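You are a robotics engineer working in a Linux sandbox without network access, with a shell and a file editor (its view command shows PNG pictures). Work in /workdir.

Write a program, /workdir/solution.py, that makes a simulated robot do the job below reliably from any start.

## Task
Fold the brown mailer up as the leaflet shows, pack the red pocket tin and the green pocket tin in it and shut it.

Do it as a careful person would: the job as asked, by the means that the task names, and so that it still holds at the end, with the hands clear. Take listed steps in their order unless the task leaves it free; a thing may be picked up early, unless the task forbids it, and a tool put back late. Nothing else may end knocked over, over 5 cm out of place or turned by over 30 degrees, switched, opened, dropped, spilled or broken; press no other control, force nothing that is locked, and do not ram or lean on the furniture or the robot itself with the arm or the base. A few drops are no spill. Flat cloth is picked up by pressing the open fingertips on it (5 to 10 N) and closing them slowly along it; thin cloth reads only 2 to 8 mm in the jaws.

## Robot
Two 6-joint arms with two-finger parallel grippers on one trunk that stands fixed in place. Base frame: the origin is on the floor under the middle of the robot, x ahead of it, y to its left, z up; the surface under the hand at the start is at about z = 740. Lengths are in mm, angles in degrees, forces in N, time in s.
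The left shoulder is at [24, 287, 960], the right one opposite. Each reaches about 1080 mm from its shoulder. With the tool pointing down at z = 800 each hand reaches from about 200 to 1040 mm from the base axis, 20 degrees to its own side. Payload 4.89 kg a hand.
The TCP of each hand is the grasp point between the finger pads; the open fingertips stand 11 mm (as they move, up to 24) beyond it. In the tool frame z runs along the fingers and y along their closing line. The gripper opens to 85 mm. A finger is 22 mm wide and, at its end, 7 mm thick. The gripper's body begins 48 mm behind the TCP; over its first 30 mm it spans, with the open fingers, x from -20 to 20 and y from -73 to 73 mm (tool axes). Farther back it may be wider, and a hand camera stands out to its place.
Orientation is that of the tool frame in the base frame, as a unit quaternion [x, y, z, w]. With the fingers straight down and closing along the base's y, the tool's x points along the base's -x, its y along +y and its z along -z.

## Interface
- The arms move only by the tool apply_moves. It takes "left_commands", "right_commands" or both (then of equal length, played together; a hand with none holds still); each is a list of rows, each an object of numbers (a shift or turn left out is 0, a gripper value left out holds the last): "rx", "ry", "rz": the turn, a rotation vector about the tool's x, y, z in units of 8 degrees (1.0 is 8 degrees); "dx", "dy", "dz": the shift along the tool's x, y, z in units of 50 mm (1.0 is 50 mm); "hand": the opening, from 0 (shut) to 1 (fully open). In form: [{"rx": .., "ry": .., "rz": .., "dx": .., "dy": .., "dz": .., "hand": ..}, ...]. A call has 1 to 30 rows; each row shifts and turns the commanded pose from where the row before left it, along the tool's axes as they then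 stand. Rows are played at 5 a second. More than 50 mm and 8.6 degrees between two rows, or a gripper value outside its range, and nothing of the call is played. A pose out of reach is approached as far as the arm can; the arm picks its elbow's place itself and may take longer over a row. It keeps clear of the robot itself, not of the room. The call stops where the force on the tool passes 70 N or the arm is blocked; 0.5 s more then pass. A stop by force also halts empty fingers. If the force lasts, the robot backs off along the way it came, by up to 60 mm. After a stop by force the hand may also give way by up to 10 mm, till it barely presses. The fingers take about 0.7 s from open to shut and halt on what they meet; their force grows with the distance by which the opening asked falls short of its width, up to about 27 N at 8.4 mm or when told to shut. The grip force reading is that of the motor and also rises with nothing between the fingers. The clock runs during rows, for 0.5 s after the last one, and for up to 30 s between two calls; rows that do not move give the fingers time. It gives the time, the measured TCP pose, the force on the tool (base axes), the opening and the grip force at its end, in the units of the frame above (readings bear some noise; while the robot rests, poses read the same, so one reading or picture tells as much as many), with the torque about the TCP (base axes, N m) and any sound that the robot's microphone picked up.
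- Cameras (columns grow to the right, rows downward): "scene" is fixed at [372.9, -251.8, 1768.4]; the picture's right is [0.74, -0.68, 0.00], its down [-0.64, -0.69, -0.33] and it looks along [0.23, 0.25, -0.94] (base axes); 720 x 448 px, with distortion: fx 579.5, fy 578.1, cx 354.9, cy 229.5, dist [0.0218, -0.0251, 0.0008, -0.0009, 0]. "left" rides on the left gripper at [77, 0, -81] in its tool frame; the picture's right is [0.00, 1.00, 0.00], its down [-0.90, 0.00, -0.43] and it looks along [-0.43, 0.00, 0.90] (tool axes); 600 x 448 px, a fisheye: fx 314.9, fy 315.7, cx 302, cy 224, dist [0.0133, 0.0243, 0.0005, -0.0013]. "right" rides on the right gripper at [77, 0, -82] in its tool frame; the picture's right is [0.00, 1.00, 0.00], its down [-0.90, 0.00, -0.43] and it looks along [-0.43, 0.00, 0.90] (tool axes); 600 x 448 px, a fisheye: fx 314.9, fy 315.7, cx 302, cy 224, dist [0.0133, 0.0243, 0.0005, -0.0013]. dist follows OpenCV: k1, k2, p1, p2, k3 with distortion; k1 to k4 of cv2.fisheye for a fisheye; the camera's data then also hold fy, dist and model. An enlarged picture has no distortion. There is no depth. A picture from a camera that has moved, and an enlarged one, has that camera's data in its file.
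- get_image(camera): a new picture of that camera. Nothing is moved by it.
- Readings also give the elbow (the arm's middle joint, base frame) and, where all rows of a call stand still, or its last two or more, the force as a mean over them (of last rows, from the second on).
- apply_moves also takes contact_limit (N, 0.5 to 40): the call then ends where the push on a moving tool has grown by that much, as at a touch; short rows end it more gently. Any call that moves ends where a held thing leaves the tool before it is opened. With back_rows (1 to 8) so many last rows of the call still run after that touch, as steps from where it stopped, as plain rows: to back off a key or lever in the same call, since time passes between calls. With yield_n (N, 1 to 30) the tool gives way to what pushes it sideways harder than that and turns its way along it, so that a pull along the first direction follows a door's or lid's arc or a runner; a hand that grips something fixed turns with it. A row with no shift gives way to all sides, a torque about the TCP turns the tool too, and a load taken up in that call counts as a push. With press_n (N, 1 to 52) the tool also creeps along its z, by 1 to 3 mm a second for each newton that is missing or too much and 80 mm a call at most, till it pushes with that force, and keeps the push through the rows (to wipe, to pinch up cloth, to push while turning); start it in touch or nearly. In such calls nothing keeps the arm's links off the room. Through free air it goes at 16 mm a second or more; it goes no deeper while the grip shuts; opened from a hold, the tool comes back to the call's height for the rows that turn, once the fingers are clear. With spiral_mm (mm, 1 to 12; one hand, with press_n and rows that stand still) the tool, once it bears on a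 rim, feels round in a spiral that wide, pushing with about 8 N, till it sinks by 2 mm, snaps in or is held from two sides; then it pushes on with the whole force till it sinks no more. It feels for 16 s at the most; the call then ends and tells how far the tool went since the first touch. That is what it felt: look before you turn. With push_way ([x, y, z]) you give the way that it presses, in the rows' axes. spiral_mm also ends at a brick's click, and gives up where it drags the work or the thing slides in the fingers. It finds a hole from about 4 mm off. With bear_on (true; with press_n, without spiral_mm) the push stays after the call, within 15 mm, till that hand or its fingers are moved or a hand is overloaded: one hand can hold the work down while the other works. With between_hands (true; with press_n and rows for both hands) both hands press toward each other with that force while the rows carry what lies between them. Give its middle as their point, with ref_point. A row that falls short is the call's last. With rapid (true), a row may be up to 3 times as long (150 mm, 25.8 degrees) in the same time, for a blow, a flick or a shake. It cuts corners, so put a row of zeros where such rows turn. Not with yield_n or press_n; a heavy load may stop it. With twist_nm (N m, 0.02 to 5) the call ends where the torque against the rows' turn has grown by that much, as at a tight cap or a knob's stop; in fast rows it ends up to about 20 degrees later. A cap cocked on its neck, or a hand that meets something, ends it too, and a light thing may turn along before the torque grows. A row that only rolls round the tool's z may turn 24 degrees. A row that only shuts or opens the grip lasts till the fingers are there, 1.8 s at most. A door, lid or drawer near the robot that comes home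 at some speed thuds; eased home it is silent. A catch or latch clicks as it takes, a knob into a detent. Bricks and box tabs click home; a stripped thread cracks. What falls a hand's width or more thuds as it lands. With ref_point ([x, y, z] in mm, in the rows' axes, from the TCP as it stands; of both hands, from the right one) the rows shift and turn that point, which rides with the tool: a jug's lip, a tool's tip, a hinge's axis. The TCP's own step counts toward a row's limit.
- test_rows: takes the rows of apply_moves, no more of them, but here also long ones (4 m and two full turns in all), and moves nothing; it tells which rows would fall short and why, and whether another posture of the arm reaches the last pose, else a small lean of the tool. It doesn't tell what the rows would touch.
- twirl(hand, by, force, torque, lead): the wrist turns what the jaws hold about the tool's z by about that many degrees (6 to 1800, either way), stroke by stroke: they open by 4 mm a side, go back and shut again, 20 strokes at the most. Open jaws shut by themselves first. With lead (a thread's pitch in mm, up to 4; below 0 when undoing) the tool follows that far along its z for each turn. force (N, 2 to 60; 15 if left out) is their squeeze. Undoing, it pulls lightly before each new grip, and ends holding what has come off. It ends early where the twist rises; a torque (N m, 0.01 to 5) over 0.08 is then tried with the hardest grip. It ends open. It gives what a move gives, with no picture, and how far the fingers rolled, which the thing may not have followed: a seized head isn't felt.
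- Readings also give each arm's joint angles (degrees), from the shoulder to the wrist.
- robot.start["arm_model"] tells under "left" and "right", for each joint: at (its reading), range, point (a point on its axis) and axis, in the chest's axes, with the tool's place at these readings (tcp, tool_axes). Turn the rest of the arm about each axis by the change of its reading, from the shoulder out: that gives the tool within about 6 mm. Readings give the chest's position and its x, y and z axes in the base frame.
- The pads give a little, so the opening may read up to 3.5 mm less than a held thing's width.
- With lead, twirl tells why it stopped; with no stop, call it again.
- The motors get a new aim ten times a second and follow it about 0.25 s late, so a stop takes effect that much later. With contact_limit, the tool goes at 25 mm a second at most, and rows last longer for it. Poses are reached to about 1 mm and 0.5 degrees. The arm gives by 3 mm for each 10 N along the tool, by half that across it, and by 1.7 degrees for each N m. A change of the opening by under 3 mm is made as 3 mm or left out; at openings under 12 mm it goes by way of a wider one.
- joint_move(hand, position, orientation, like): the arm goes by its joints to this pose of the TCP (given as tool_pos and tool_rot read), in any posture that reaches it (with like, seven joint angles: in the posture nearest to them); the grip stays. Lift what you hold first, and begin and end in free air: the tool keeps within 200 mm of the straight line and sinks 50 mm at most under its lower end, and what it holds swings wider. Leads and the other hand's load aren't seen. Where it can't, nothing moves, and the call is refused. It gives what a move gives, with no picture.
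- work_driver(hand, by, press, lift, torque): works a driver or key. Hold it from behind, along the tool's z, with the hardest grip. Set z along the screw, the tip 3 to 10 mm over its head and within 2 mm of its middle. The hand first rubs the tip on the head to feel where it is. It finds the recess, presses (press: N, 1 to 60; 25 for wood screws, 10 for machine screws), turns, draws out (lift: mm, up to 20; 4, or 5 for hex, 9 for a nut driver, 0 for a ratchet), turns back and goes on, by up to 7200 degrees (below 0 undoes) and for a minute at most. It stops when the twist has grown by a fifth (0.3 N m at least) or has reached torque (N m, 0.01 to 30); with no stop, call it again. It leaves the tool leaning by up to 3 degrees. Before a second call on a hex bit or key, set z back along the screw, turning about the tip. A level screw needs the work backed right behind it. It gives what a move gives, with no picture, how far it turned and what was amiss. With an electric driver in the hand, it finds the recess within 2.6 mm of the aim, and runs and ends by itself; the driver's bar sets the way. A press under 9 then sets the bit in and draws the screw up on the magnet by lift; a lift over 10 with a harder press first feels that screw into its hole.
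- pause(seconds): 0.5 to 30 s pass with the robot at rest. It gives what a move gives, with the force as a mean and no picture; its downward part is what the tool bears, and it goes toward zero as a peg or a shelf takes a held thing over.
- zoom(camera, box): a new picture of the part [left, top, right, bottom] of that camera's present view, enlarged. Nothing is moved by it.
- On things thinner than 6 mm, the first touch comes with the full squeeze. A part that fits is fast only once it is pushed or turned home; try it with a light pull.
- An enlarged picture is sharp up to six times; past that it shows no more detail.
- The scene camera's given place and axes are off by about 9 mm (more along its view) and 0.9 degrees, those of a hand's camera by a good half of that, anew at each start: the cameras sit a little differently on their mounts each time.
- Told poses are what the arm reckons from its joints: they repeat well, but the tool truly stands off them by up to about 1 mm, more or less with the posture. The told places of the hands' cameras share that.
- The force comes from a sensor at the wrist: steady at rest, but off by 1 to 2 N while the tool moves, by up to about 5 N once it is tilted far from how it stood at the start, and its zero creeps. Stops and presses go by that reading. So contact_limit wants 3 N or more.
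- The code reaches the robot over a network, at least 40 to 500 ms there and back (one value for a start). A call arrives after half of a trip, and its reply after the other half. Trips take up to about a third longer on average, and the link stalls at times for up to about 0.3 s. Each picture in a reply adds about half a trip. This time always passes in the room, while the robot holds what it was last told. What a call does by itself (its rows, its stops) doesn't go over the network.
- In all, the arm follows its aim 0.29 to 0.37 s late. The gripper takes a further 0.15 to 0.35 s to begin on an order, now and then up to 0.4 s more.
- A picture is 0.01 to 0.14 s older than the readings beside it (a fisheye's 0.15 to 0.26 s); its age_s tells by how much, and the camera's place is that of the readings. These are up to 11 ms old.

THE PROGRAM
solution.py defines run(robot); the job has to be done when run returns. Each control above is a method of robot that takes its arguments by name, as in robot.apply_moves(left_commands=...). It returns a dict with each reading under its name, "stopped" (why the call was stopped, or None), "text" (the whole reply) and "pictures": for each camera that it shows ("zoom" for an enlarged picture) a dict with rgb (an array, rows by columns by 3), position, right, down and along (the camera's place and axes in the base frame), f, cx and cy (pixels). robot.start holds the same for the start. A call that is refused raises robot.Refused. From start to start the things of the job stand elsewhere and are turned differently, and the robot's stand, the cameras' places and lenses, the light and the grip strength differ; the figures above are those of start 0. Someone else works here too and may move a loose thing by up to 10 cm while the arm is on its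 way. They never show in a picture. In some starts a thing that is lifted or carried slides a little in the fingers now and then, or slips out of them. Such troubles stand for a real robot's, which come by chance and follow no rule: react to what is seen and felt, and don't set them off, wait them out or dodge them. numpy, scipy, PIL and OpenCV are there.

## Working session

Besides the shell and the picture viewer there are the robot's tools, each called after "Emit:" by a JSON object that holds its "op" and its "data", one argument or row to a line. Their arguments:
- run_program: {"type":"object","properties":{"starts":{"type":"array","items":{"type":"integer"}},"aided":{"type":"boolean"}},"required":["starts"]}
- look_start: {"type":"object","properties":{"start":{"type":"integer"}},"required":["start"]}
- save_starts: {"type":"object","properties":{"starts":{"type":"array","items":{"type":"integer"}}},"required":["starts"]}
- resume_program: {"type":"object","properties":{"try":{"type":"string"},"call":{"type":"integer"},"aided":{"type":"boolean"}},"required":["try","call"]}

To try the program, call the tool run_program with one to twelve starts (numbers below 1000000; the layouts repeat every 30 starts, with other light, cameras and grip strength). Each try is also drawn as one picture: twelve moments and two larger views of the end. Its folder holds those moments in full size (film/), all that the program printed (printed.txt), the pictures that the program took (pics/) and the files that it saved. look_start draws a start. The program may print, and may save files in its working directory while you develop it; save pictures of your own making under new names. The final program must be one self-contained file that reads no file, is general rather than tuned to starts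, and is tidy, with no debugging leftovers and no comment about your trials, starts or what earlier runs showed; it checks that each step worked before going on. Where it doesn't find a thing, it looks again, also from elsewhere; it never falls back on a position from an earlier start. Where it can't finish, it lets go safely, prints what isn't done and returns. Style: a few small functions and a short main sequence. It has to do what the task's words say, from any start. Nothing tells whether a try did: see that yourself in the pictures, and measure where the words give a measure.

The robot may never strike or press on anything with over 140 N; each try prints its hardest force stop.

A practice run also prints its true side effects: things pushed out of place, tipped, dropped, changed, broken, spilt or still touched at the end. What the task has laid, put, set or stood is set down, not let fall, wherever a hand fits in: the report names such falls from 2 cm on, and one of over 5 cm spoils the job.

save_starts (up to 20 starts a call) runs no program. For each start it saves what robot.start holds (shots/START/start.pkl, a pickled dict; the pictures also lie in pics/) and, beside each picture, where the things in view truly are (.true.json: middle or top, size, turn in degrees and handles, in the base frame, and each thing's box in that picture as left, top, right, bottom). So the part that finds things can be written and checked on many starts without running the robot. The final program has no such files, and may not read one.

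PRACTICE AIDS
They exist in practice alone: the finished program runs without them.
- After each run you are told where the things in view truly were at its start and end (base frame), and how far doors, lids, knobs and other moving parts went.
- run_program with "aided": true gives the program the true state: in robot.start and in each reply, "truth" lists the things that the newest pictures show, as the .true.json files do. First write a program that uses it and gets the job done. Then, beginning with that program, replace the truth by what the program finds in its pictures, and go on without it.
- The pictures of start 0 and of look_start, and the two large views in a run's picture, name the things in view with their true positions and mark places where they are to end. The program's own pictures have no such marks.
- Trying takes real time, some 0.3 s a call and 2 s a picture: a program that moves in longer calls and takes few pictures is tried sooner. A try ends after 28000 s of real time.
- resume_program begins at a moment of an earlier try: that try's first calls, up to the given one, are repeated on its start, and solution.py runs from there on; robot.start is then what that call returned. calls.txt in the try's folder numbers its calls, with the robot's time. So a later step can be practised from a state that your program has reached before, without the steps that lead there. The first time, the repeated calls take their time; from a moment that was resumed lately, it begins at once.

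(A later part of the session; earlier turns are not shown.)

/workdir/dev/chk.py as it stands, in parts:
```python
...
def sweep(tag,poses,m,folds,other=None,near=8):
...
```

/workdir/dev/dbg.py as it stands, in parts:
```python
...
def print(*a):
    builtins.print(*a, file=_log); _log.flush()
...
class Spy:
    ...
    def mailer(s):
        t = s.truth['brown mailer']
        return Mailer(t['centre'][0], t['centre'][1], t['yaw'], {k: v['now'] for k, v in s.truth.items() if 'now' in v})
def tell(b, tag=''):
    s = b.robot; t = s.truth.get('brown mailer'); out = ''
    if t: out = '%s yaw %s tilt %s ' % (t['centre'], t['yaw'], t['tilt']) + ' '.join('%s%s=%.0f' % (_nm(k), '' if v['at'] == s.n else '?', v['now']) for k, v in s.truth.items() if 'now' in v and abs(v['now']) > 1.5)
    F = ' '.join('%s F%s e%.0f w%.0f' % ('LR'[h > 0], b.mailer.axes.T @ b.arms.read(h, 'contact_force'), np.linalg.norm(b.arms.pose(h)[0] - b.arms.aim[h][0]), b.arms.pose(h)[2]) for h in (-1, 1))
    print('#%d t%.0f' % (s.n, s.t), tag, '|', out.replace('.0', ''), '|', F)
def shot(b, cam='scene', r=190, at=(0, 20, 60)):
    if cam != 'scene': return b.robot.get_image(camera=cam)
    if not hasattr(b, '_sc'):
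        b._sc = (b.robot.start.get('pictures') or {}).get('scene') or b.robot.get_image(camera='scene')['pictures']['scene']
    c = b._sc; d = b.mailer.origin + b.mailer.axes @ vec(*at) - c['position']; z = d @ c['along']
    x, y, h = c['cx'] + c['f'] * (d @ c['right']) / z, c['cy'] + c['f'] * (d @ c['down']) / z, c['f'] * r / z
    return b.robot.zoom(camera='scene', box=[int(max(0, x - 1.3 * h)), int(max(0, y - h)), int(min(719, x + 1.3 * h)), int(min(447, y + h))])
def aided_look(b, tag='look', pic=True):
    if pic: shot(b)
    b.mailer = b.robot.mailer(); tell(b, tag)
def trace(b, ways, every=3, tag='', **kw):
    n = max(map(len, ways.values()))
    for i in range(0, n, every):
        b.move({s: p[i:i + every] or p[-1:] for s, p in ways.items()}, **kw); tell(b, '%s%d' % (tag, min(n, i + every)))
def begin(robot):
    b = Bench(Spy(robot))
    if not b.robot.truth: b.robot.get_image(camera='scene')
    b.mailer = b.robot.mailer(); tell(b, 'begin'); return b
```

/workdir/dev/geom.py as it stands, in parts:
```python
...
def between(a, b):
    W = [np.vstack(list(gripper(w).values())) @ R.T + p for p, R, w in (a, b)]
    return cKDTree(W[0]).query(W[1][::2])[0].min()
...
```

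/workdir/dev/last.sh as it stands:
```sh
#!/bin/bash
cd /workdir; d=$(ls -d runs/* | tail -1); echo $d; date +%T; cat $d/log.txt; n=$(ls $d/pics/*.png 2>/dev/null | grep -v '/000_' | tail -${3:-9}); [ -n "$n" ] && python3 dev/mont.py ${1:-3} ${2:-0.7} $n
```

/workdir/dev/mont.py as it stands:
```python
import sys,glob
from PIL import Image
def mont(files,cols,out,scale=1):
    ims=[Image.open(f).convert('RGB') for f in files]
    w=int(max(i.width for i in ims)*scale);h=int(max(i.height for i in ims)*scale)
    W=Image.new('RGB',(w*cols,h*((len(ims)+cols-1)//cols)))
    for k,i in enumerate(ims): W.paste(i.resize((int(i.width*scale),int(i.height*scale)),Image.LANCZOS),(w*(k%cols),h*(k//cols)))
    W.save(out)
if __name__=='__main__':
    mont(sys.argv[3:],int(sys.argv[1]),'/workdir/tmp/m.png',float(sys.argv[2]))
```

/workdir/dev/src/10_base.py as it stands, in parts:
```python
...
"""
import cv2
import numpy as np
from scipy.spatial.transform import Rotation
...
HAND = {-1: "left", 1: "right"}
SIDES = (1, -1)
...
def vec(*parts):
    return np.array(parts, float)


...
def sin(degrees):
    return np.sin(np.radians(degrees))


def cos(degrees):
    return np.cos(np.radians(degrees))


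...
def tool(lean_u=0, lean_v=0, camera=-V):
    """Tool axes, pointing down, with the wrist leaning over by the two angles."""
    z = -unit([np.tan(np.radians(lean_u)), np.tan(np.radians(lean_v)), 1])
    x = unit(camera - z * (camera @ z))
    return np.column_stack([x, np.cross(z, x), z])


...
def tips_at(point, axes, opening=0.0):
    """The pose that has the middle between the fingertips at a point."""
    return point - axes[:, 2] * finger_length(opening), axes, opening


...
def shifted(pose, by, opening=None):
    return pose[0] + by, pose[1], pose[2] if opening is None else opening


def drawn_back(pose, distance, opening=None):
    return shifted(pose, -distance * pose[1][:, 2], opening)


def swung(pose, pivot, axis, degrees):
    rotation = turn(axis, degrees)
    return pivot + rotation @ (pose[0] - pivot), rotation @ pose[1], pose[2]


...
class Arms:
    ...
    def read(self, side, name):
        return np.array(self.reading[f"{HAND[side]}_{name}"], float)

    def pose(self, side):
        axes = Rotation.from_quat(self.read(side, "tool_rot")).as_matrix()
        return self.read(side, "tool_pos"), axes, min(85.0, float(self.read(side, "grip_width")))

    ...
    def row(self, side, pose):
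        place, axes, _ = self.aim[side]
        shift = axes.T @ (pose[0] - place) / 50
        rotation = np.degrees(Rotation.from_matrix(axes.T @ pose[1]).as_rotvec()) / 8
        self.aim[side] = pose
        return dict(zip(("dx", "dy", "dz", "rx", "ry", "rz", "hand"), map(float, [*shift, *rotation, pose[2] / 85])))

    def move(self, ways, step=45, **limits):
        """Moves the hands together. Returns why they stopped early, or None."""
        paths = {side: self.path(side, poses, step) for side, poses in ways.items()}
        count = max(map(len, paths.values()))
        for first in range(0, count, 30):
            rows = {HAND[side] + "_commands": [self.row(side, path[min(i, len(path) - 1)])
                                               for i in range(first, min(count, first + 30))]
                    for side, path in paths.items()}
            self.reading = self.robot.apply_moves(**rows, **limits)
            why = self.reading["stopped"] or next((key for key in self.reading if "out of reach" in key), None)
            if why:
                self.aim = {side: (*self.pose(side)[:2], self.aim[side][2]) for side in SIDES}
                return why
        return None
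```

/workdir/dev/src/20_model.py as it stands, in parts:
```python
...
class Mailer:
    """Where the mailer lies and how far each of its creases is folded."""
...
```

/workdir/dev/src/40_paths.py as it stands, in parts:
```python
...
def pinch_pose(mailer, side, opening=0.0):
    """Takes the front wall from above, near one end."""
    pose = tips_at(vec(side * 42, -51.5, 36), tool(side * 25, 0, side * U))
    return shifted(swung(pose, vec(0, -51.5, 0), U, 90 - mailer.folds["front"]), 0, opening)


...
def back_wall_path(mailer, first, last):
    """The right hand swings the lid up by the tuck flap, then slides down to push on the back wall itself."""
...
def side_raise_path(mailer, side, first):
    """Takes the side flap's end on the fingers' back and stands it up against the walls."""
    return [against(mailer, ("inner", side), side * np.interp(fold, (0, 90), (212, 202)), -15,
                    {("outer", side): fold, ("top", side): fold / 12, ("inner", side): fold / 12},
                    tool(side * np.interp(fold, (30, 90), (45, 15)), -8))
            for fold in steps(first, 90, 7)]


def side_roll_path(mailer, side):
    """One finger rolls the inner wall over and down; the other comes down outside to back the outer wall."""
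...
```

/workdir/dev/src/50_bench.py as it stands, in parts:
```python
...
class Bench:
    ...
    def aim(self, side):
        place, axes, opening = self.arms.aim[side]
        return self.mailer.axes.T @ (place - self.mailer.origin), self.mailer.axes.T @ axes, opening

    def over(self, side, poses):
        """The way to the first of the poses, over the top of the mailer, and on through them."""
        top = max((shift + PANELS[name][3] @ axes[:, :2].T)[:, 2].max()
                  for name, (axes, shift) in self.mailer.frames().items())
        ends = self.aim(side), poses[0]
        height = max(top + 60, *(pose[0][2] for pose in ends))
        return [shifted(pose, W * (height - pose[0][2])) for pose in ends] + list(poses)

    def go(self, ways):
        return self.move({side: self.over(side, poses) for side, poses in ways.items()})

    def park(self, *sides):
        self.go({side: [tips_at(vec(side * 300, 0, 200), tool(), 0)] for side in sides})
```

View /workdir/tmp/m.png

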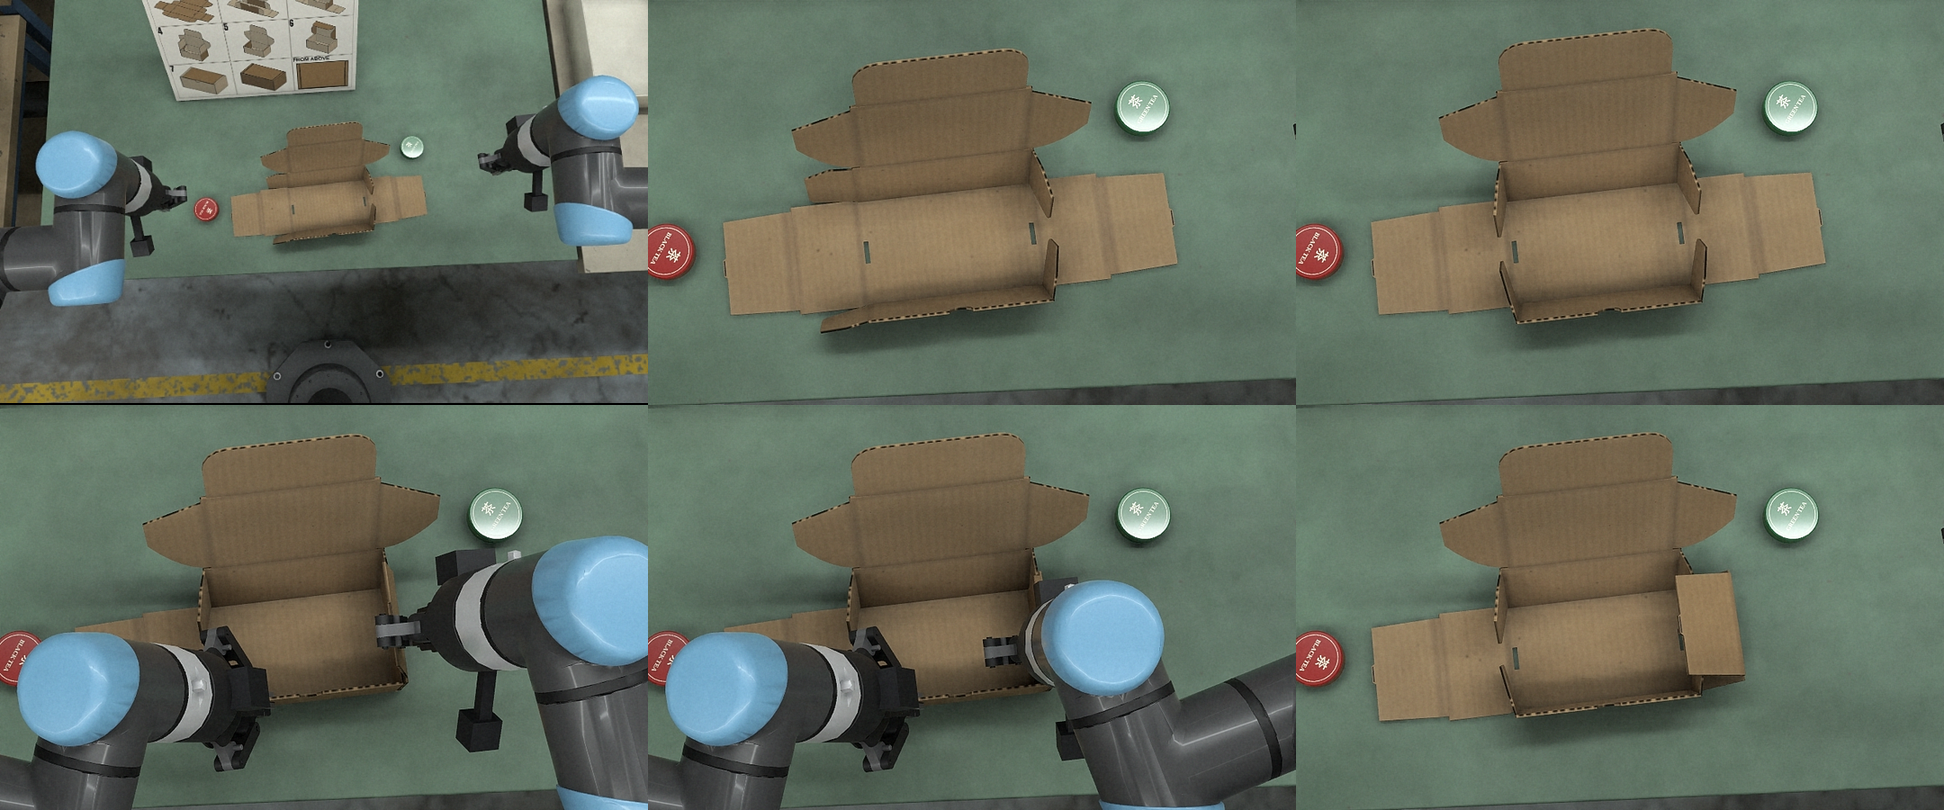

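```bash
cd /workdir
cat >> dev/steps1.py <<'E'
def s_side(b, side, nudge=True):
    m = b.mailer; g = pinch_pose(m, -side)
    b.go({-side: [drawn_back(g, 50, 30), shifted(g, 0, 30), g]})
    g = swung(g, vec(0, -51.5, 0), U, m.folds['front'] - 90); b.move({-side: [g]}); aided_look(b, 'pinched', False); m = b.mailer
    g = b.aim(-side)
    if nudge:
        P = back_wall_path(m, 55, 95)
        b.go({1: [shifted(P[0], 40 * U)] + P}); tell(b, 'nudged')
        b.move({1: P[::-1] + [shifted(P[0], 90 * U)]}); aided_look(b, 'rest', False); m = b.mailer
    P = side_raise_path(m, side, 15)
    b.move({-side: [swung(g, vec(-side * 88, 0, 0), V, -side * 9)], side: b.over(side, [shifted(P[0], side * 40 * U)])})
    b.move({side: [P[0]]}, step=20)
    b.move({-side: [shifted(g, -3 * W)]})
    b.move({side: P}); tell(b, 'raised')
    P = side_roll_path(m, side)
    b.move({side: P[:8]}); tell(b, 'roll'); trace(b, {side: P[8:]}, 4, 'roll'); 
    trace(b, {side: [shifted(P[-1], -k * W) for k in (3, 6, 9, 12, 15)]}, 1, 'push'); shot(b)
    b.move({side: [shifted(P[-1], -10 * W, 40), drawn_back(P[-1], 70, 40)]}); tell(b, 'off')
    b.move({-side: [shifted(g, 0, 30), drawn_back(g, 50, 30)]})
    b.park(1, -1); aided_look(b)
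def known(b, **f):
    for k, v in f.items(): b.robot.truth.setdefault(k, dict(now=v, at=-1))
    b.mailer = b.robot.mailer()
E
cat dev/steps1.py - <<'E' | dev/b.sh
def run(robot):
    b = begin(robot); known(b, front=68, back=66)
    s_side(b, 1)
E
```

```text
(no output)
```

Emit:
{"op": "resume_program", "data": {
  "try": "017_start9",
  "call": 52,
  "aided": true
}}

```text
start 9: the program ran to its end; ended at 227 s after 25 calls; force stops 0; side effects: none; picture: runs/018_start9/film.png
truly, at the start (base frame, mm): brown mailer middle [554.0, -14.0, 741.0], turned -87.0 degrees; red pocket tin middle [617.0, 267.0, 749.0], turned 150.0 degrees; brown mailer inside top [558.0, -14.0, 743.0], turned -87.0 degrees; green pocket tin middle [742.0, -205.0, 749.0], turned -35.0 degrees; brown mailer right inner wall middle [562.0, -203.0, 741.0], turned to -0.0 degrees (shut 90.0, open 0.0); brown mailer right wall top middle [561.0, -169.0, 741.0], turned to -0.0 degrees (shut 90.0, open 0.0); brown mailer right outer wall middle [559.0, -134.0, 741.0], turned to -0.0 degrees (shut 90.0, open 0.0); brown mailer right front ear middle [477.0, -125.0, 741.0], turned to -0.0 degrees (shut 90.0, open 0.0); brown mailer left inner wall middle [546.0, 174.0, 741.0], turned to -0.0 degrees (shut 90.0, open 0.0); brown mailer left wall top middle [547.0, 140.0, 741.0], turned to -0.0 degrees (shut 90.0, open 0.0); brown mailer left back ear middle [631.0, 97.0, 741.0], turned to 0.0 degrees (shut 90.0, open 0.0); brown mailer right back ear middle [640.0, -118.0, 741.0], turned to 0.0 degrees (shut 90.0, open 0.0); brown mailer left lid wing middle [714.0, 93.0, 741.0], turned to 0.0 degrees (shut 90.0, open 0.0); brown mailer left outer wall middle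 [549.0, 106.0, 741.0], turned to -0.0 degrees (shut 90.0, open 0.0); brown mailer front wall middle [472.0, -18.0, 741.0], turned to -0.0 degrees (shut 90.0, open 0.0); brown mailer right lid wing middle [723.0, -107.0, 741.0], turned to 0.0 degrees (shut 90.0, open 0.0)
truly, at the end (base frame, mm): brown mailer middle [615.0, -9.0, 741.0], turned -86.0 degrees; red pocket tin middle [617.0, 267.0, 749.0], turned 150.0 degrees; brown mailer inside top [619.0, -9.0, 743.0], turned -86.0 degrees; green pocket tin middle [742.0, -205.0, 749.0], turned -35.0 degrees; brown mailer right lid wing middle [696.0, -104.0, 852.0], turned to 6.7 degrees (shut 90.0, open 0.0); brown mailer right wall top middle [624.0, -137.0, 794.0], turned to 33.7 degrees (shut 90.0, open 0.0); brown mailer left lid wing middle [686.0, 96.0, 851.0], turned to 0.9 degrees (shut 90.0, open 0.0); brown mailer left inner wall middle [603.0, 179.0, 743.0], turned to 0.3 degrees (shut 90.0, open 0.0); brown mailer right inner wall middle [622.0, -110.0, 809.0], turned to 71.7 degrees (shut 90.0, open 0.0); brown mailer left wall top middle [606.0, 145.0, 742.0], turned to 0.7 degrees (shut 90.0, open 0.0); brown mailer right outer wall middle [622.0, -117.0, 766.0], turned to 50.8 degrees (shut 90.0, open 0.0); brown mailer right back ear middle [658.0, -97.0, 776.0], turned to 75.6 degrees (shut 90.0, open 0.0); brown mailer right front ear middle [586.0, -101.0, 775.0], turned to 77.8 degrees (shut 90.0, open 0.0); brown mailer left back ear middle [647.0, 83.0, 776.0], turned to 77.9 degrees (shut 90.0, open 0.0); brown mailer left front ear middle [575.0, 78.0, 775.0], turned to 78.0 degrees (shut 90.0, open 0.0); brown mailer left outer wall middle [608.0, 111.0, 742.0], turned to 0.7 degrees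 (shut 90.0, open 0.0)
truly, parts that move: brown mailer right inner wall turns from 90 (shut) to 0 (open) degrees: -0 at the start, -0 to 123.3 on the way, 71.7 at the end; brown mailer right wall top turns from 90 (shut) to 0 (open) degrees: -0 at the start, -0 to 66.7 on the way, 33.7 at the end; brown mailer right outer wall turns from 90 (shut) to 0 (open) degrees: -0 at the start, -0 to 90.5 on the way, 50.8 at the end; brown mailer right front ear turns from 90 (shut) to 0 (open) degrees: -0 at the start, -11.3 to 147.2 on the way, 77.8 at the end; brown mailer left inner wall turns from 90 (shut) to 0 (open) degrees: -0 at the start, -0 to 0.3 on the way, 0.3 at the end; brown mailer left wall top turns from 90 (shut) to 0 (open) degrees: -0 at the start, -0.3 to 0.8 on the way, 0.7 at the end; brown mailer left back ear turns from 90 (shut) to 0 (open) degrees: 0 at the start, -5.8 to 148.1 on the way, 77.9 at the end; brown mailer right back ear turns from 90 (shut) to 0 (open) degrees: 0 at the start, -5.8 to 141.4 on the way, 75.6 at the end
```

```bash
cd /workdir; sed -n '50,54p' runs/017_start9/calls.txt; dev/last.sh 3 0.9 6
```

```text
50 158.4 s apply_moves
51 162.6 s apply_moves
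52 163.2 s zoom
53 170.4 s apply_moves
54 172.1 s apply_moves
runs/018_start9
00:12:28
#0 t163 begin | [616, -8, 741] yaw -86 tilt 0 winR=7 FEl=78 BEl=78 BEr=74 FEr=77 | L F[1.1 0.2 0.2] e0 w0 R F[ 0.3 -0.1  0.3] e0 w0
#2 t172 pinched | [616, -8, 742] yaw -86 tilt 0 winR?=7 FEl=78 BEl=78 BEr=74 FEr=77 front=90 back=67 | L F[ 1.6 -1.5 -0.5] e1 w3 R F[ 0.3 -0.   0.3] e0 w0
#3 t179 nudged | [615, -8, 742] yaw -86 tilt 1 winR=7 FEl=78 BEl=78 BEr?=74 FEr=77 front=91 back=93 lid=6 | L F[ 0.7 -1.4 -2.1] e1 w3 R F[0.  1.6 0.5] e1 w0
#4 t182 rest | [616, -8, 742] yaw -86 tilt 0 winR=7 FEl=78 BEl=78 BEr=74 FEr=77 front=90 back=79 | L F[ 0.4 -1.1 -1.2] e1 w3 R F[ 0.2  1.2 -0.6] e1 w0
#8 t194 raised | [616, -7, 742] yaw -86 tilt 0 innR=8 winR=7 topR=18 FEl=78 BEl=78 BEr=87 FEr=89 outR=84 front=90 back=74 | L F[ 1.7 -0.7  3.9] e4 w3 R F[1.4 0.  0.7] e2 w0
#9 t197 roll | [616, -8, 742] yaw -86 tilt 0 innR=30 winR=7 topR=55 FEl=78 BEl=78 BEr=91 FEr=89 outR=89 front=90 back=74 | L F[-0.1 -1.5  6.8] e4 w3 R F[0.6 0.5 1.7] e3 w46
#10 t199 roll4 | [616, -7, 741] yaw -86 tilt 0 innR=64 winR=7 topR=67 FEl=78 BEl=78 BEr=91 FEr=89 outR=88 front=90 back=74 | L F[-0.6 -1.   5.2] e4 w3 R F[0.1 0.3 1.9] e3 w46
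#11 t202 roll8 | [616, -7, 742] yaw -86 tilt 0 innR=83 winR=7 topR=62 FEl=78 BEl=78 BEr=91 FEr=89 outR=89 front=90 back=74 | L F[ 0.2 -1.2  5. ] e4 w3 R F[ 2.6 -0.5  1.4] e2 w37
  #12 STOP stopped in row 4 (right hand): the held thing left the tool; the commanded pose is now the measured one
  #12 {'stopped in row 4 (right hand)': 'the held thing left the tool; the commanded pose is now the measured one'}
#12 t204 roll12 | [616, -8, 742] yaw -86 tilt 0 innR=98 winR=7 topR=57 FEl=78 BEl=78 BEr=89 FEr=89 outR=89 front=90 back=74 | L F[ 2.1 -0.9  1.2] e0 w3 R F[-1.2  0.4  0.1] e0 w27
  #13 STOP stopped in row 4 (right hand): the held thing left the tool; the commanded pose is now the measured one
  #13 {'stopped in row 4 (right hand)': 'the held thing left the tool; the commanded pose is now the measured one'}
#13 t208 roll16 | [615, -9, 742] yaw -86 tilt 0 innR=121 winR=7 topR=49 FEl=78 BEl=78 BEr=90 FEr=90 outR=90 front=90 back=75 | L F[ 2.2 -1.2  0.3] e0 w3 R F[-1.   0.8  0. ] e0 w15
#14 t210 roll17 | [615, -9, 742] yaw -86 tilt 0 innR=123 winR=7 topR=56 FEl=78 BEl=78 BEr=90 FEr=90 outR=90 front=90 back=75 | L F[-0.  -2.1 -0.2] e1 w3 R F[2.5 0.8 1.7] e1 w9
#15 t211 push1 | [615, -9, 742] yaw -86 tilt 0 innR=123 winR=7 topR=57 FEl=78 BEl=78 BEr=90 FEr=90 outR=90 front=90 back=75 | L F[-0.5 -1.8 -0.4] e1 w3 R F[ 2.3 -2.8 11.7] e4 w9
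#16 t213 push2 | [615, -9, 742] yaw -86 tilt 0 innR=122 winR=7 topR=57 FEl=78 BEl=78 BEr=90 FEr=90 outR=90 front=90 back=75 | L F[-0.3 -0.8 -1.7] e1 w3 R F[ 2.8 -1.6 15.2] e7 w9
#17 t214 push3 | [615, -9, 742] yaw -86 tilt 0 innR=122 winR=7 topR=57 FEl=78 BEl=78 BEr=90 FEr=90 outR=90 front=90 back=76 | L F[ 0.1 -0.6 -1.4] e1 w3 R F[ 3.3 -3.7 22.1] e10 w9
#18 t215 push4 | [615, -8, 742] yaw -86 tilt 0 innR=122 winR=7 topR=58 FEl=78 BEl=78 BEr=90 FEr=90 outR=90 front=90 back=76 | L F[-0.5 -0.6 -1.7] e1 w3 R F[ 4.3 -5.9 30.3] e12 w9
#19 t216 push5 | [615, -8, 742] yaw -86 tilt 0 innR=122 winR=7 topR=58 FEl=78 BEl=78 BEr=90 FEr=90 outR=90 front=90 back=76 | L F[-0.3  0.4 -1.9] e1 w3 R F[ 5.3 -7.7 36.9] e15 w9
#22 t220 off | [615, -9, 742] yaw -86 tilt 0 innR=72 winR=7 topR=34 FEl=78 BEl=78 BEr=76 FEr=86 outR=51 front=90 back=76 | L F[ 0.6 -0.7 -1.5] e1 w3 R F[ 0.1  0.1 -0.5] e0 w40
#25 t226 look | [615, -9, 741] yaw -86 tilt 0 innR=72 winR=7 topR=34 FEl=78 BEl=78 BEr=76 FEr=78 outR=51 front?=79 back?=76 | L F[ 0.5  0.6 -0.1] e1 w0 R F[ 0.5 -0.2  0. ] e1 w0
```

```bash
cd /workdir
python3 - <<'E'
p='dev/src/40_paths.py'; s=open(p).read()
s+='''
def gather_path(side):
    """The open fingertips press on the top edges of one side's ears and draw both walls upright."""
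    path = []
    for share in np.linspace(0, 1, 13):
        swing = 9 + 27 * share
        axes = tool(0, -3 - 10 * share, side * U)
        half, height = 51.5 - 63 * sin(swing), 63 * cos(swing)
        path.append(tips_at(vec(side * (95 - 13 * share), 3 * share, height - 4.5), axes, 2 * half - 9))
    return path

'''
open(p,'w').write(s)
p='dev/src/10_base.py'; s=open(p).read()
old=s[s.index("        count = max(map(len, paths.values()))"):]
new='''        count, first = max(map(len, paths.values())), 0
        while first < count:
            last = min(count, first + 30)
            rows = {HAND[side] + "_commands": [self.row(side, path[min(i, len(path) - 1)]) for i in range(first, last)]
                    for side, path in paths.items()}
            self.reading = self.robot.apply_moves(**rows, **limits)
            why = self.reading["stopped"] or next((key for key in self.reading if "out of reach" in key), None)
            if why:
                self.aim = {side: (*self.pose(side)[:2], self.aim[side][2]) for side in SIDES}
                if "left the tool" not in why:
                    return why
                last = first + int(re.search(r"row (\\d+)", why).group(1))
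                paths = {side: [pose] * count for side, pose in held.items()} | paths
            first = last
        return None

'''
s=s.replace(old,new).replace("        count, first = max","        held = dict(self.aim)\n        count, first = max").replace("import cv2\n","import re\n\nimport cv2\n")
open(p,'w').write(s)
E
cat >> dev/steps1.py <<'E'
def s_raise(b, side):
    m = b.mailer; g = pinch_pose(m, -side)
    b.go({-side: [drawn_back(g, 50, 30), shifted(g, 0, 30), g]})
    g = swung(g, vec(0, -51.5, 0), U, m.folds['front'] - 90); b.move({-side: [g]}); aided_look(b, 'pinched', False); m = b.mailer
    g = b.aim(-side)
    P = side_raise_path(m, side, 15)
    b.move({-side: [swung(g, vec(-side * 88, 0, 0), V, -side * 9)], side: b.over(side, [shifted(P[0], side * 40 * U)])})
    b.move({side: [P[0]]}, step=20)
    b.move({-side: [shifted(g, -3 * W)]})
    b.move({side: P}); tell(b, 'raised')
    P = side_raise_path(m, side, 35)
    b.move({side: P[::-1]})
    b.move({-side: [shifted(g, 0, 30), drawn_back(g, 50, 30)]}); aided_look(b, pic=False)
def s_gather(b, side):
    G = gather_path(side)
    b.go({side: [shifted(G[0], 15 * W), G[0]]}); tell(b, 'landed')
    trace(b, {side: G[1:]}, 3, 'gather'); shot(b)
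def s_roll(b, side):
    m = b.mailer
    b.move({side: side_raise_path(m, side, 35)}); tell(b, 'raised')
    P = side_roll_path(m, side)
    trace(b, {side: P}, 3, 'roll')
    trace(b, {side: [shifted(P[-1], -k * W) for k in (3, 6, 9, 12)]}, 1, 'push'); shot(b)
    b.move({side: [shifted(P[-1], -10 * W, 40), drawn_back(P[-1], 70, 40)]}); tell(b, 'off')
E
cat > /tmp/t.py <<'E'
exec(open('/workdir/dev/chk.py').read())
m=Mailer(0,0,0,{('front ear',-1):80,('back ear',-1):80,('front ear',1):90,('back ear',1):90,('outer',1):90})
G=gather_path(-1); P=side_roll_path(m,1)
for d in (23,11):
  sweep('g',[shifted(g,4.5*W) for g in G],m,[{'front':min(92,90-d+27*s),'back':min(92,90-d+27*s)} for s in np.linspace(0,1,13)])
print(min(geom.between(G[-1],p) for p in P))
E
python3 /tmp/t.py
cat dev/steps1.py - <<'E' | dev/b.sh
def run(robot):
    b = begin(robot); known(b, front=68, back=66)
    s_raise(b, 1); s_gather(b, -1); s_roll(b, 1); b.park(1, -1); aided_look(b)
E
```

```text
g n=13 pad/front earL:-1.4@1 link/lid:-1.3@11 link/wingL:-1.3@11 fol/front earL:-1.2@4 link/tuck:0.4@11 pad/back earL:1.4@12 fol/back earL:4.7@12 
g n=13 pad/front earL:-1.4@1 link/lid:-1.4@4 link/wingL:-1.4@4 fol/front earL:-1.4@7 fol/wingL:-1.3@5 link/tuck:-1.3@9 pad/back earL:1.4@12 fol/lid:2.5@7 fol/back earL:4.7@12 
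27.73259362801969
```

Emit:
{"op": "resume_program", "data": {
  "try": "017_start9",
  "call": 52,
  "aided": true
}}

```text
start 9: the program ran to its end; ended at 237 s after 33 calls; force stops 2, the hardest at 93 N; side effects: none; picture: runs/019_start9/film.png
truly, at the start (base frame, mm): brown mailer middle [554.0, -14.0, 741.0], turned -87.0 degrees; red pocket tin middle [617.0, 267.0, 749.0], turned 150.0 degrees; brown mailer inside top [558.0, -14.0, 743.0], turned -87.0 degrees; green pocket tin middle [742.0, -205.0, 749.0], turned -35.0 degrees; brown mailer right inner wall middle [562.0, -203.0, 741.0], turned to -0.0 degrees (shut 90.0, open 0.0); brown mailer right wall top middle [561.0, -169.0, 741.0], turned to -0.0 degrees (shut 90.0, open 0.0); brown mailer right outer wall middle [559.0, -134.0, 741.0], turned to -0.0 degrees (shut 90.0, open 0.0); brown mailer right front ear middle [477.0, -125.0, 741.0], turned to -0.0 degrees (shut 90.0, open 0.0); brown mailer left inner wall middle [546.0, 174.0, 741.0], turned to -0.0 degrees (shut 90.0, open 0.0); brown mailer left wall top middle [547.0, 140.0, 741.0], turned to -0.0 degrees (shut 90.0, open 0.0); brown mailer left back ear middle [631.0, 97.0, 741.0], turned to 0.0 degrees (shut 90.0, open 0.0); brown mailer right back ear middle [640.0, -118.0, 741.0], turned to 0.0 degrees (shut 90.0, open 0.0); brown mailer left lid wing middle [714.0, 93.0, 741.0], turned to 0.0 degrees (shut 90.0, open 0.0); brown mailer left outer wall middle [549.0, 106.0, 741.0], turned to -0.0 degrees (shut 90.0, open 0.0); brown mailer front wall middle [472.0, -18.0, 741.0], turned to -0.0 degrees (shut 90.0, open 0.0); brown mailer right lid wing middle [723.0, -107.0, 741.0], turned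 to 0.0 degrees (shut 90.0, open 0.0)
truly, at the end (base frame, mm): brown mailer middle [638.0, -11.0, 741.0], turned -92.0 degrees; red pocket tin middle [617.0, 267.0, 749.0], turned 150.0 degrees; brown mailer inside top [642.0, -11.0, 743.0], turned -92.0 degrees; green pocket tin middle [742.0, -205.0, 749.0], turned -35.0 degrees; brown mailer right wall top middle [634.0, -139.0, 794.0], turned to 38.0 degrees (shut 90.0, open 0.0); brown mailer right lid wing middle [730.0, -113.0, 845.0], turned to 6.7 degrees (shut 90.0, open 0.0); brown mailer right inner wall middle [635.0, -111.0, 811.0], turned to 64.4 degrees (shut 90.0, open 0.0); brown mailer left inner wall middle [643.0, 178.0, 743.0], turned to 0.3 degrees (shut 90.0, open 0.0); brown mailer right outer wall middle [635.0, -119.0, 766.0], turned to 50.9 degrees (shut 90.0, open 0.0); brown mailer left wall top middle [642.0, 144.0, 742.0], turned to 0.6 degrees (shut 90.0, open 0.0); brown mailer left lid wing middle [738.0, 87.0, 844.0], turned to 0.8 degrees (shut 90.0, open 0.0); brown mailer right back ear middle [679.0, -103.0, 778.0], turned to 74.5 degrees (shut 90.0, open 0.0); brown mailer right front ear middle [600.0, -99.0, 775.0], turned to 77.8 degrees (shut 90.0, open 0.0); brown mailer left front ear middle [605.0, 80.0, 775.0], turned to 78.1 degrees (shut 90.0, open 0.0); brown mailer left outer wall middle [641.0, 109.0, 742.0], turned to 0.8 degrees (shut 90.0, open 0.0); brown mailer left back ear middle [684.0, 78.0, 778.0], turned to 77.7 degrees (shut 90.0, open 0.0)
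truly, parts that move: brown mailer right inner wall turns from 90 (shut) to 0 (open) degrees: -0 at the start, -0 to 109 on the way, 64.4 at the end; brown mailer right wall top turns from 90 (shut) to 0 (open) degrees: -0 at the start, -0 to 67.9 on the way, 38 at the end; brown mailer right outer wall turns from 90 (shut) to 0 (open) degrees: -0 at the start, -0 to 90.4 on the way, 50.9 at the end; brown mailer right front ear turns from 90 (shut) to 0 (open) degrees: -0 at the start, -0 to 90.1 on the way, 77.8 at the end; brown mailer left inner wall turns from 90 (shut) to 0 (open) degrees: -0 at the start, -0 to 0.3 on the way, 0.3 at the end; brown mailer left wall top turns from 90 (shut) to 0 (open) degrees: -0 at the start, -0.3 to 0.6 on the way, 0.6 at the end; brown mailer left back ear turns from 90 (shut) to 0 (open) degrees: 0 at the start, 0 to 78 on the way, 77.7 at the end; brown mailer right back ear turns from 90 (shut) to 0 (open) degrees: 0 at the start, 0 to 93.8 on the way, 74.5 at the end
```

```bash
cd /workdir; dev/last.sh 3 0.9 3
```

```text
runs/019_start9
00:18:26
#0 t163 begin | [616, -8, 741] yaw -86 tilt 0 winR=7 FEl=78 BEl=78 BEr=74 FEr=77 | L F[1.1 0.2 0.2] e0 w0 R F[ 0.3 -0.1  0.3] e0 w0
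#2 t172 pinched | [615, -8, 742] yaw -86 tilt 0 winR?=7 FEl=78 BEl=78 BEr=74 FEr=77 front=90 back=67 | L F[ 1.1 -1.7 -0.3] e1 w3 R F[ 0.2  0.1 -0.1] e0 w0
#6 t182 raised | [617, -7, 742] yaw -86 tilt 0 innR=8 winR=7 topR=17 FEl=78 BEl=78 BEr=87 FEr=89 outR=84 front=90 back=67 | L F[ 1.3 -0.5  4. ] e4 w3 R F[1.2 0.2 0.4] e2 w0
#8 t187 look | [616, -7, 741] yaw -86 tilt 0 winR?=7 topR=8 FEl=78 BEl=78 BEr=74 FEr=77 outR=39 front=79 back=67 | L F[ 1.5 -2.6 -0.8] e1 w30 R F[0.5 0.7 0.1] e1 w0
#9 t190 landed | [616, -7, 741] yaw -86 tilt 0 winR?=7 topR=8 FEl=78 BEl=78 BEr?=74 FEr=78 outR=35 front=85 back=67 | L F[-0.5  0.3  5.1] e2 w75 R F[ 0.5  0.6 -0.2] e1 w0
#10 t193 gather3 | [616, -7, 741] yaw -86 tilt 0 winR?=7 topR=8 FEl=85 BEl=78 BEr?=74 FEr=87 outR=33 front=93 back=67 | L F[-1.   0.8  3.7] e2 w61 R F[ 0.2  0.6 -0.4] e1 w0
#11 t194 gather6 | [625, -9, 741] yaw -86 tilt 0 winR?=7 topR=8 FEl=86 BEl=78 BEr?=74 FEr=88 outR=34 front=93 back=67 | L F[-1.8 -0.8  5.4] e4 w48 R F[ 0.5  0.7 -0.2] e1 w0
#12 t196 gather9 | [635, -12, 741] yaw -87 tilt 0 winR?=7 topR=8 FEl=86 BEl=78 BEr?=74 FEr=88 outR=35 front=93 back=67 | L F[-1.3 -1.4  5. ] e4 w34 R F[ 0.4  0.7 -0.3] e1 w0
#13 t198 gather12 | [644, -14, 741] yaw -87 tilt 0 winR?=7 topR=8 FEl=85 BEl=78 BEr?=74 FEr=88 outR=36 front=93 back=67 | L F[-1.7 -1.4  7.5] e5 w22 R F[ 0.4  0.6 -0.3] e1 w0
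#16 t202 raised | [644, -14, 742] yaw -87 tilt 0 innR=6 winR?=7 topR=15 FEl=85 BEl=78 BEr=90 FEr=90 outR=90 front=93 back?=67 | L F[ 1.7 -0.   6.7] e5 w21 R F[ 1.6 -0.2  0.3] e2 w0
#17 t204 roll3 | [644, -14, 742] yaw -87 tilt 0 innR=13 winR?=7 topR=26 FEl=85 BEl=78 BEr=90 FEr=90 outR=90 front=93 back?=67 | L F[ 0.5 -0.1  7.3] e5 w21 R F[ 2.2 -0.1  0.1] e2 w46
#18 t206 roll6 | [644, -14, 741] yaw -87 tilt 0 innR=14 winR?=7 topR=51 FEl=85 BEl=78 BEr=90 FEr=90 outR=90 front=93 back?=67 | L F[0.9 0.2 7.6] e5 w21 R F[ 1.4 -0.9  1.4] e3 w46
#19 t208 roll9 | [644, -14, 741] yaw -87 tilt 0 innR=32 winR?=7 topR=61 FEl=85 BEl=78 BEr=92 FEr=90 outR=90 front=93 back?=67 | L F[0.4 0.7 6.7] e5 w21 R F[ 4.2 -5.3 15.5] e8 w48
#20 t210 roll12 | [644, -14, 741] yaw -87 tilt 0 innR=28 winR?=7 topR=68 FEl=85 BEl=78 BEr=94 FEr=90 outR=90 front=92 back?=67 | L F[0.  0.6 7.2] e5 w20 R F[ 13.1 -13.7  59.1] e29 w50
  #21 STOP stopped in row 2 (right hand): the force on the tool passed its limit at 79 N (the readings are from after the stop); the commanded pose is now the measured one
  #21 {'stops so far': '1, the hardest at 79 N', 'stopped in row 2 (right hand)': 'the force on the tool passed its limit at 79 N (the readings are from after the stop); the commanded pose is now the measured one'}
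#21 t212 roll15 | [645, -14, 741] yaw -87 tilt 0 innR=26 winR?=7 topR=68 FEl=86 BEl=78 BEr=93 FEr=90 outR=90 front=92 back?=67 | L F[-0.7  0.6  4.7] e0 w20 R F[ 3.8 -2.9 11.4] e0 w44
  #22 STOP stopped in row 3 (right hand): the force on the tool passed its limit at 93 N (the readings are from after the stop); the commanded pose is now the measured one
  #22 {'stops so far': '2, the hardest at 93 N', 'stopped in row 3 (right hand)': 'the force on the tool passed its limit at 93 N (the readings are from after the stop); the commanded pose is now the measured one'}
#22 t213 roll18 | [647, -12, 741] yaw -87 tilt 0 innR=27 winR?=7 topR=68 FEl=85 BEl=78 BEr=93 FEr=90 outR=90 front=92 back?=67 | L F[0.6 2.5 2.6] e0 w20 R F[ 5.  -1.2 11. ] e0 w38
  #23 {'stops so far': '2, the hardest at 93 N'}
#23 t215 roll21 | [643, -1, 742] yaw -89 tilt 0 innR=106 winR?=7 topR=65 FEl=98 BEl=78 BEr=90 FEr=89 outR=89 front=90 back=66 | L F[ 0.1 -0.2  4.4] e1 w20 R F[-1.4  3.8 15.9] e4 w35
  #24 {'stops so far': '2, the hardest at 93 N'}
#24 t217 roll24 | [642, -3, 742] yaw -89 tilt 0 innR=107 winR?=7 topR=64 FEl=93 BEl=78 BEr=90 FEr=89 outR=89 front=90 back=66 | L F[1.8 1.2 3.9] e1 w20 R F[-8.4  0.7 15.8] e5 w35
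  #25 {'stops so far': '2, the hardest at 93 N'}
#25 t223 roll25 | [642, -4, 742] yaw -89 tilt 0 innR=109 winR?=7 topR=62 FEl=92 BEl=78 BEr=90 FEr=89 outR=90 front=90 back=66 | L F[1.9 1.  4.1] e1 w20 R F[-7.3  0.9 15.8] e5 w35
  #26 {'stops so far': '2, the hardest at 93 N'}
#26 t224 push1 | [642, -4, 742] yaw -89 tilt 0 innR=109 winR?=7 topR=62 FEl=92 BEl=78 BEr=90 FEr=89 outR=90 front=90 back=66 | L F[1.6 1.  3.9] e1 w20 R F[-7.6  1.4 21.8] e7 w35
  #27 {'stops so far': '2, the hardest at 93 N'}
#27 t226 push2 | [642, -4, 742] yaw -89 tilt 0 innR=108 winR?=7 topR=63 FEl=92 BEl=78 BEr=90 FEr=89 outR=90 front=90 back=66 | L F[1.3 1.3 3.4] e1 w20 R F[-7.  -0.3 28.4] e10 w35
  #28 {'stops so far': '2, the hardest at 93 N'}
#28 t227 push3 | [642, -4, 742] yaw -89 tilt 0 innR=107 winR?=7 topR=64 FEl=92 BEl=78 BEr=90 FEr=89 outR=90 front=90 back=66 | L F[1.5 1.6 3.3] e1 w20 R F[-6.7 -2.1 35.2] e12 w35
  #29 {'stops so far': '2, the hardest at 93 N'}
#29 t228 push4 | [642, -4, 742] yaw -89 tilt 0 innR=106 winR?=7 topR=65 FEl=92 BEl=78 BEr=90 FEr=89 outR=89 front=90 back=66 | L F[1.3 1.7 3.4] e1 w20 R F[-5.5 -3.5 41.9] e15 w35
  #31 {'stops so far': '2, the hardest at 93 N'}
#31 t231 off | [638, -11, 743] yaw -91 tilt 1 innR=64 winR?=7 topR=38 FEl=81 BEl=78 BEr=74 FEr=88 outR=51 front=92 back?=66 | L F[1.7 1.4 3.7] e1 w20 R F[ 0.4  0.3 -0.5] e5 w40
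  #32 {'stops so far': '2, the hardest at 93 N'}
#33 t236 look | [638, -11, 741] yaw -92 tilt 0 innR=64 winR=7 topR=38 FEl=78 BEl=78 BEr=74 FEr=78 outR=51 front?=92 back?=66 | L F[0.1 0.6 0.9] e2 w0 R F[ 0.3  0.2 -0.1] e6 w0
```

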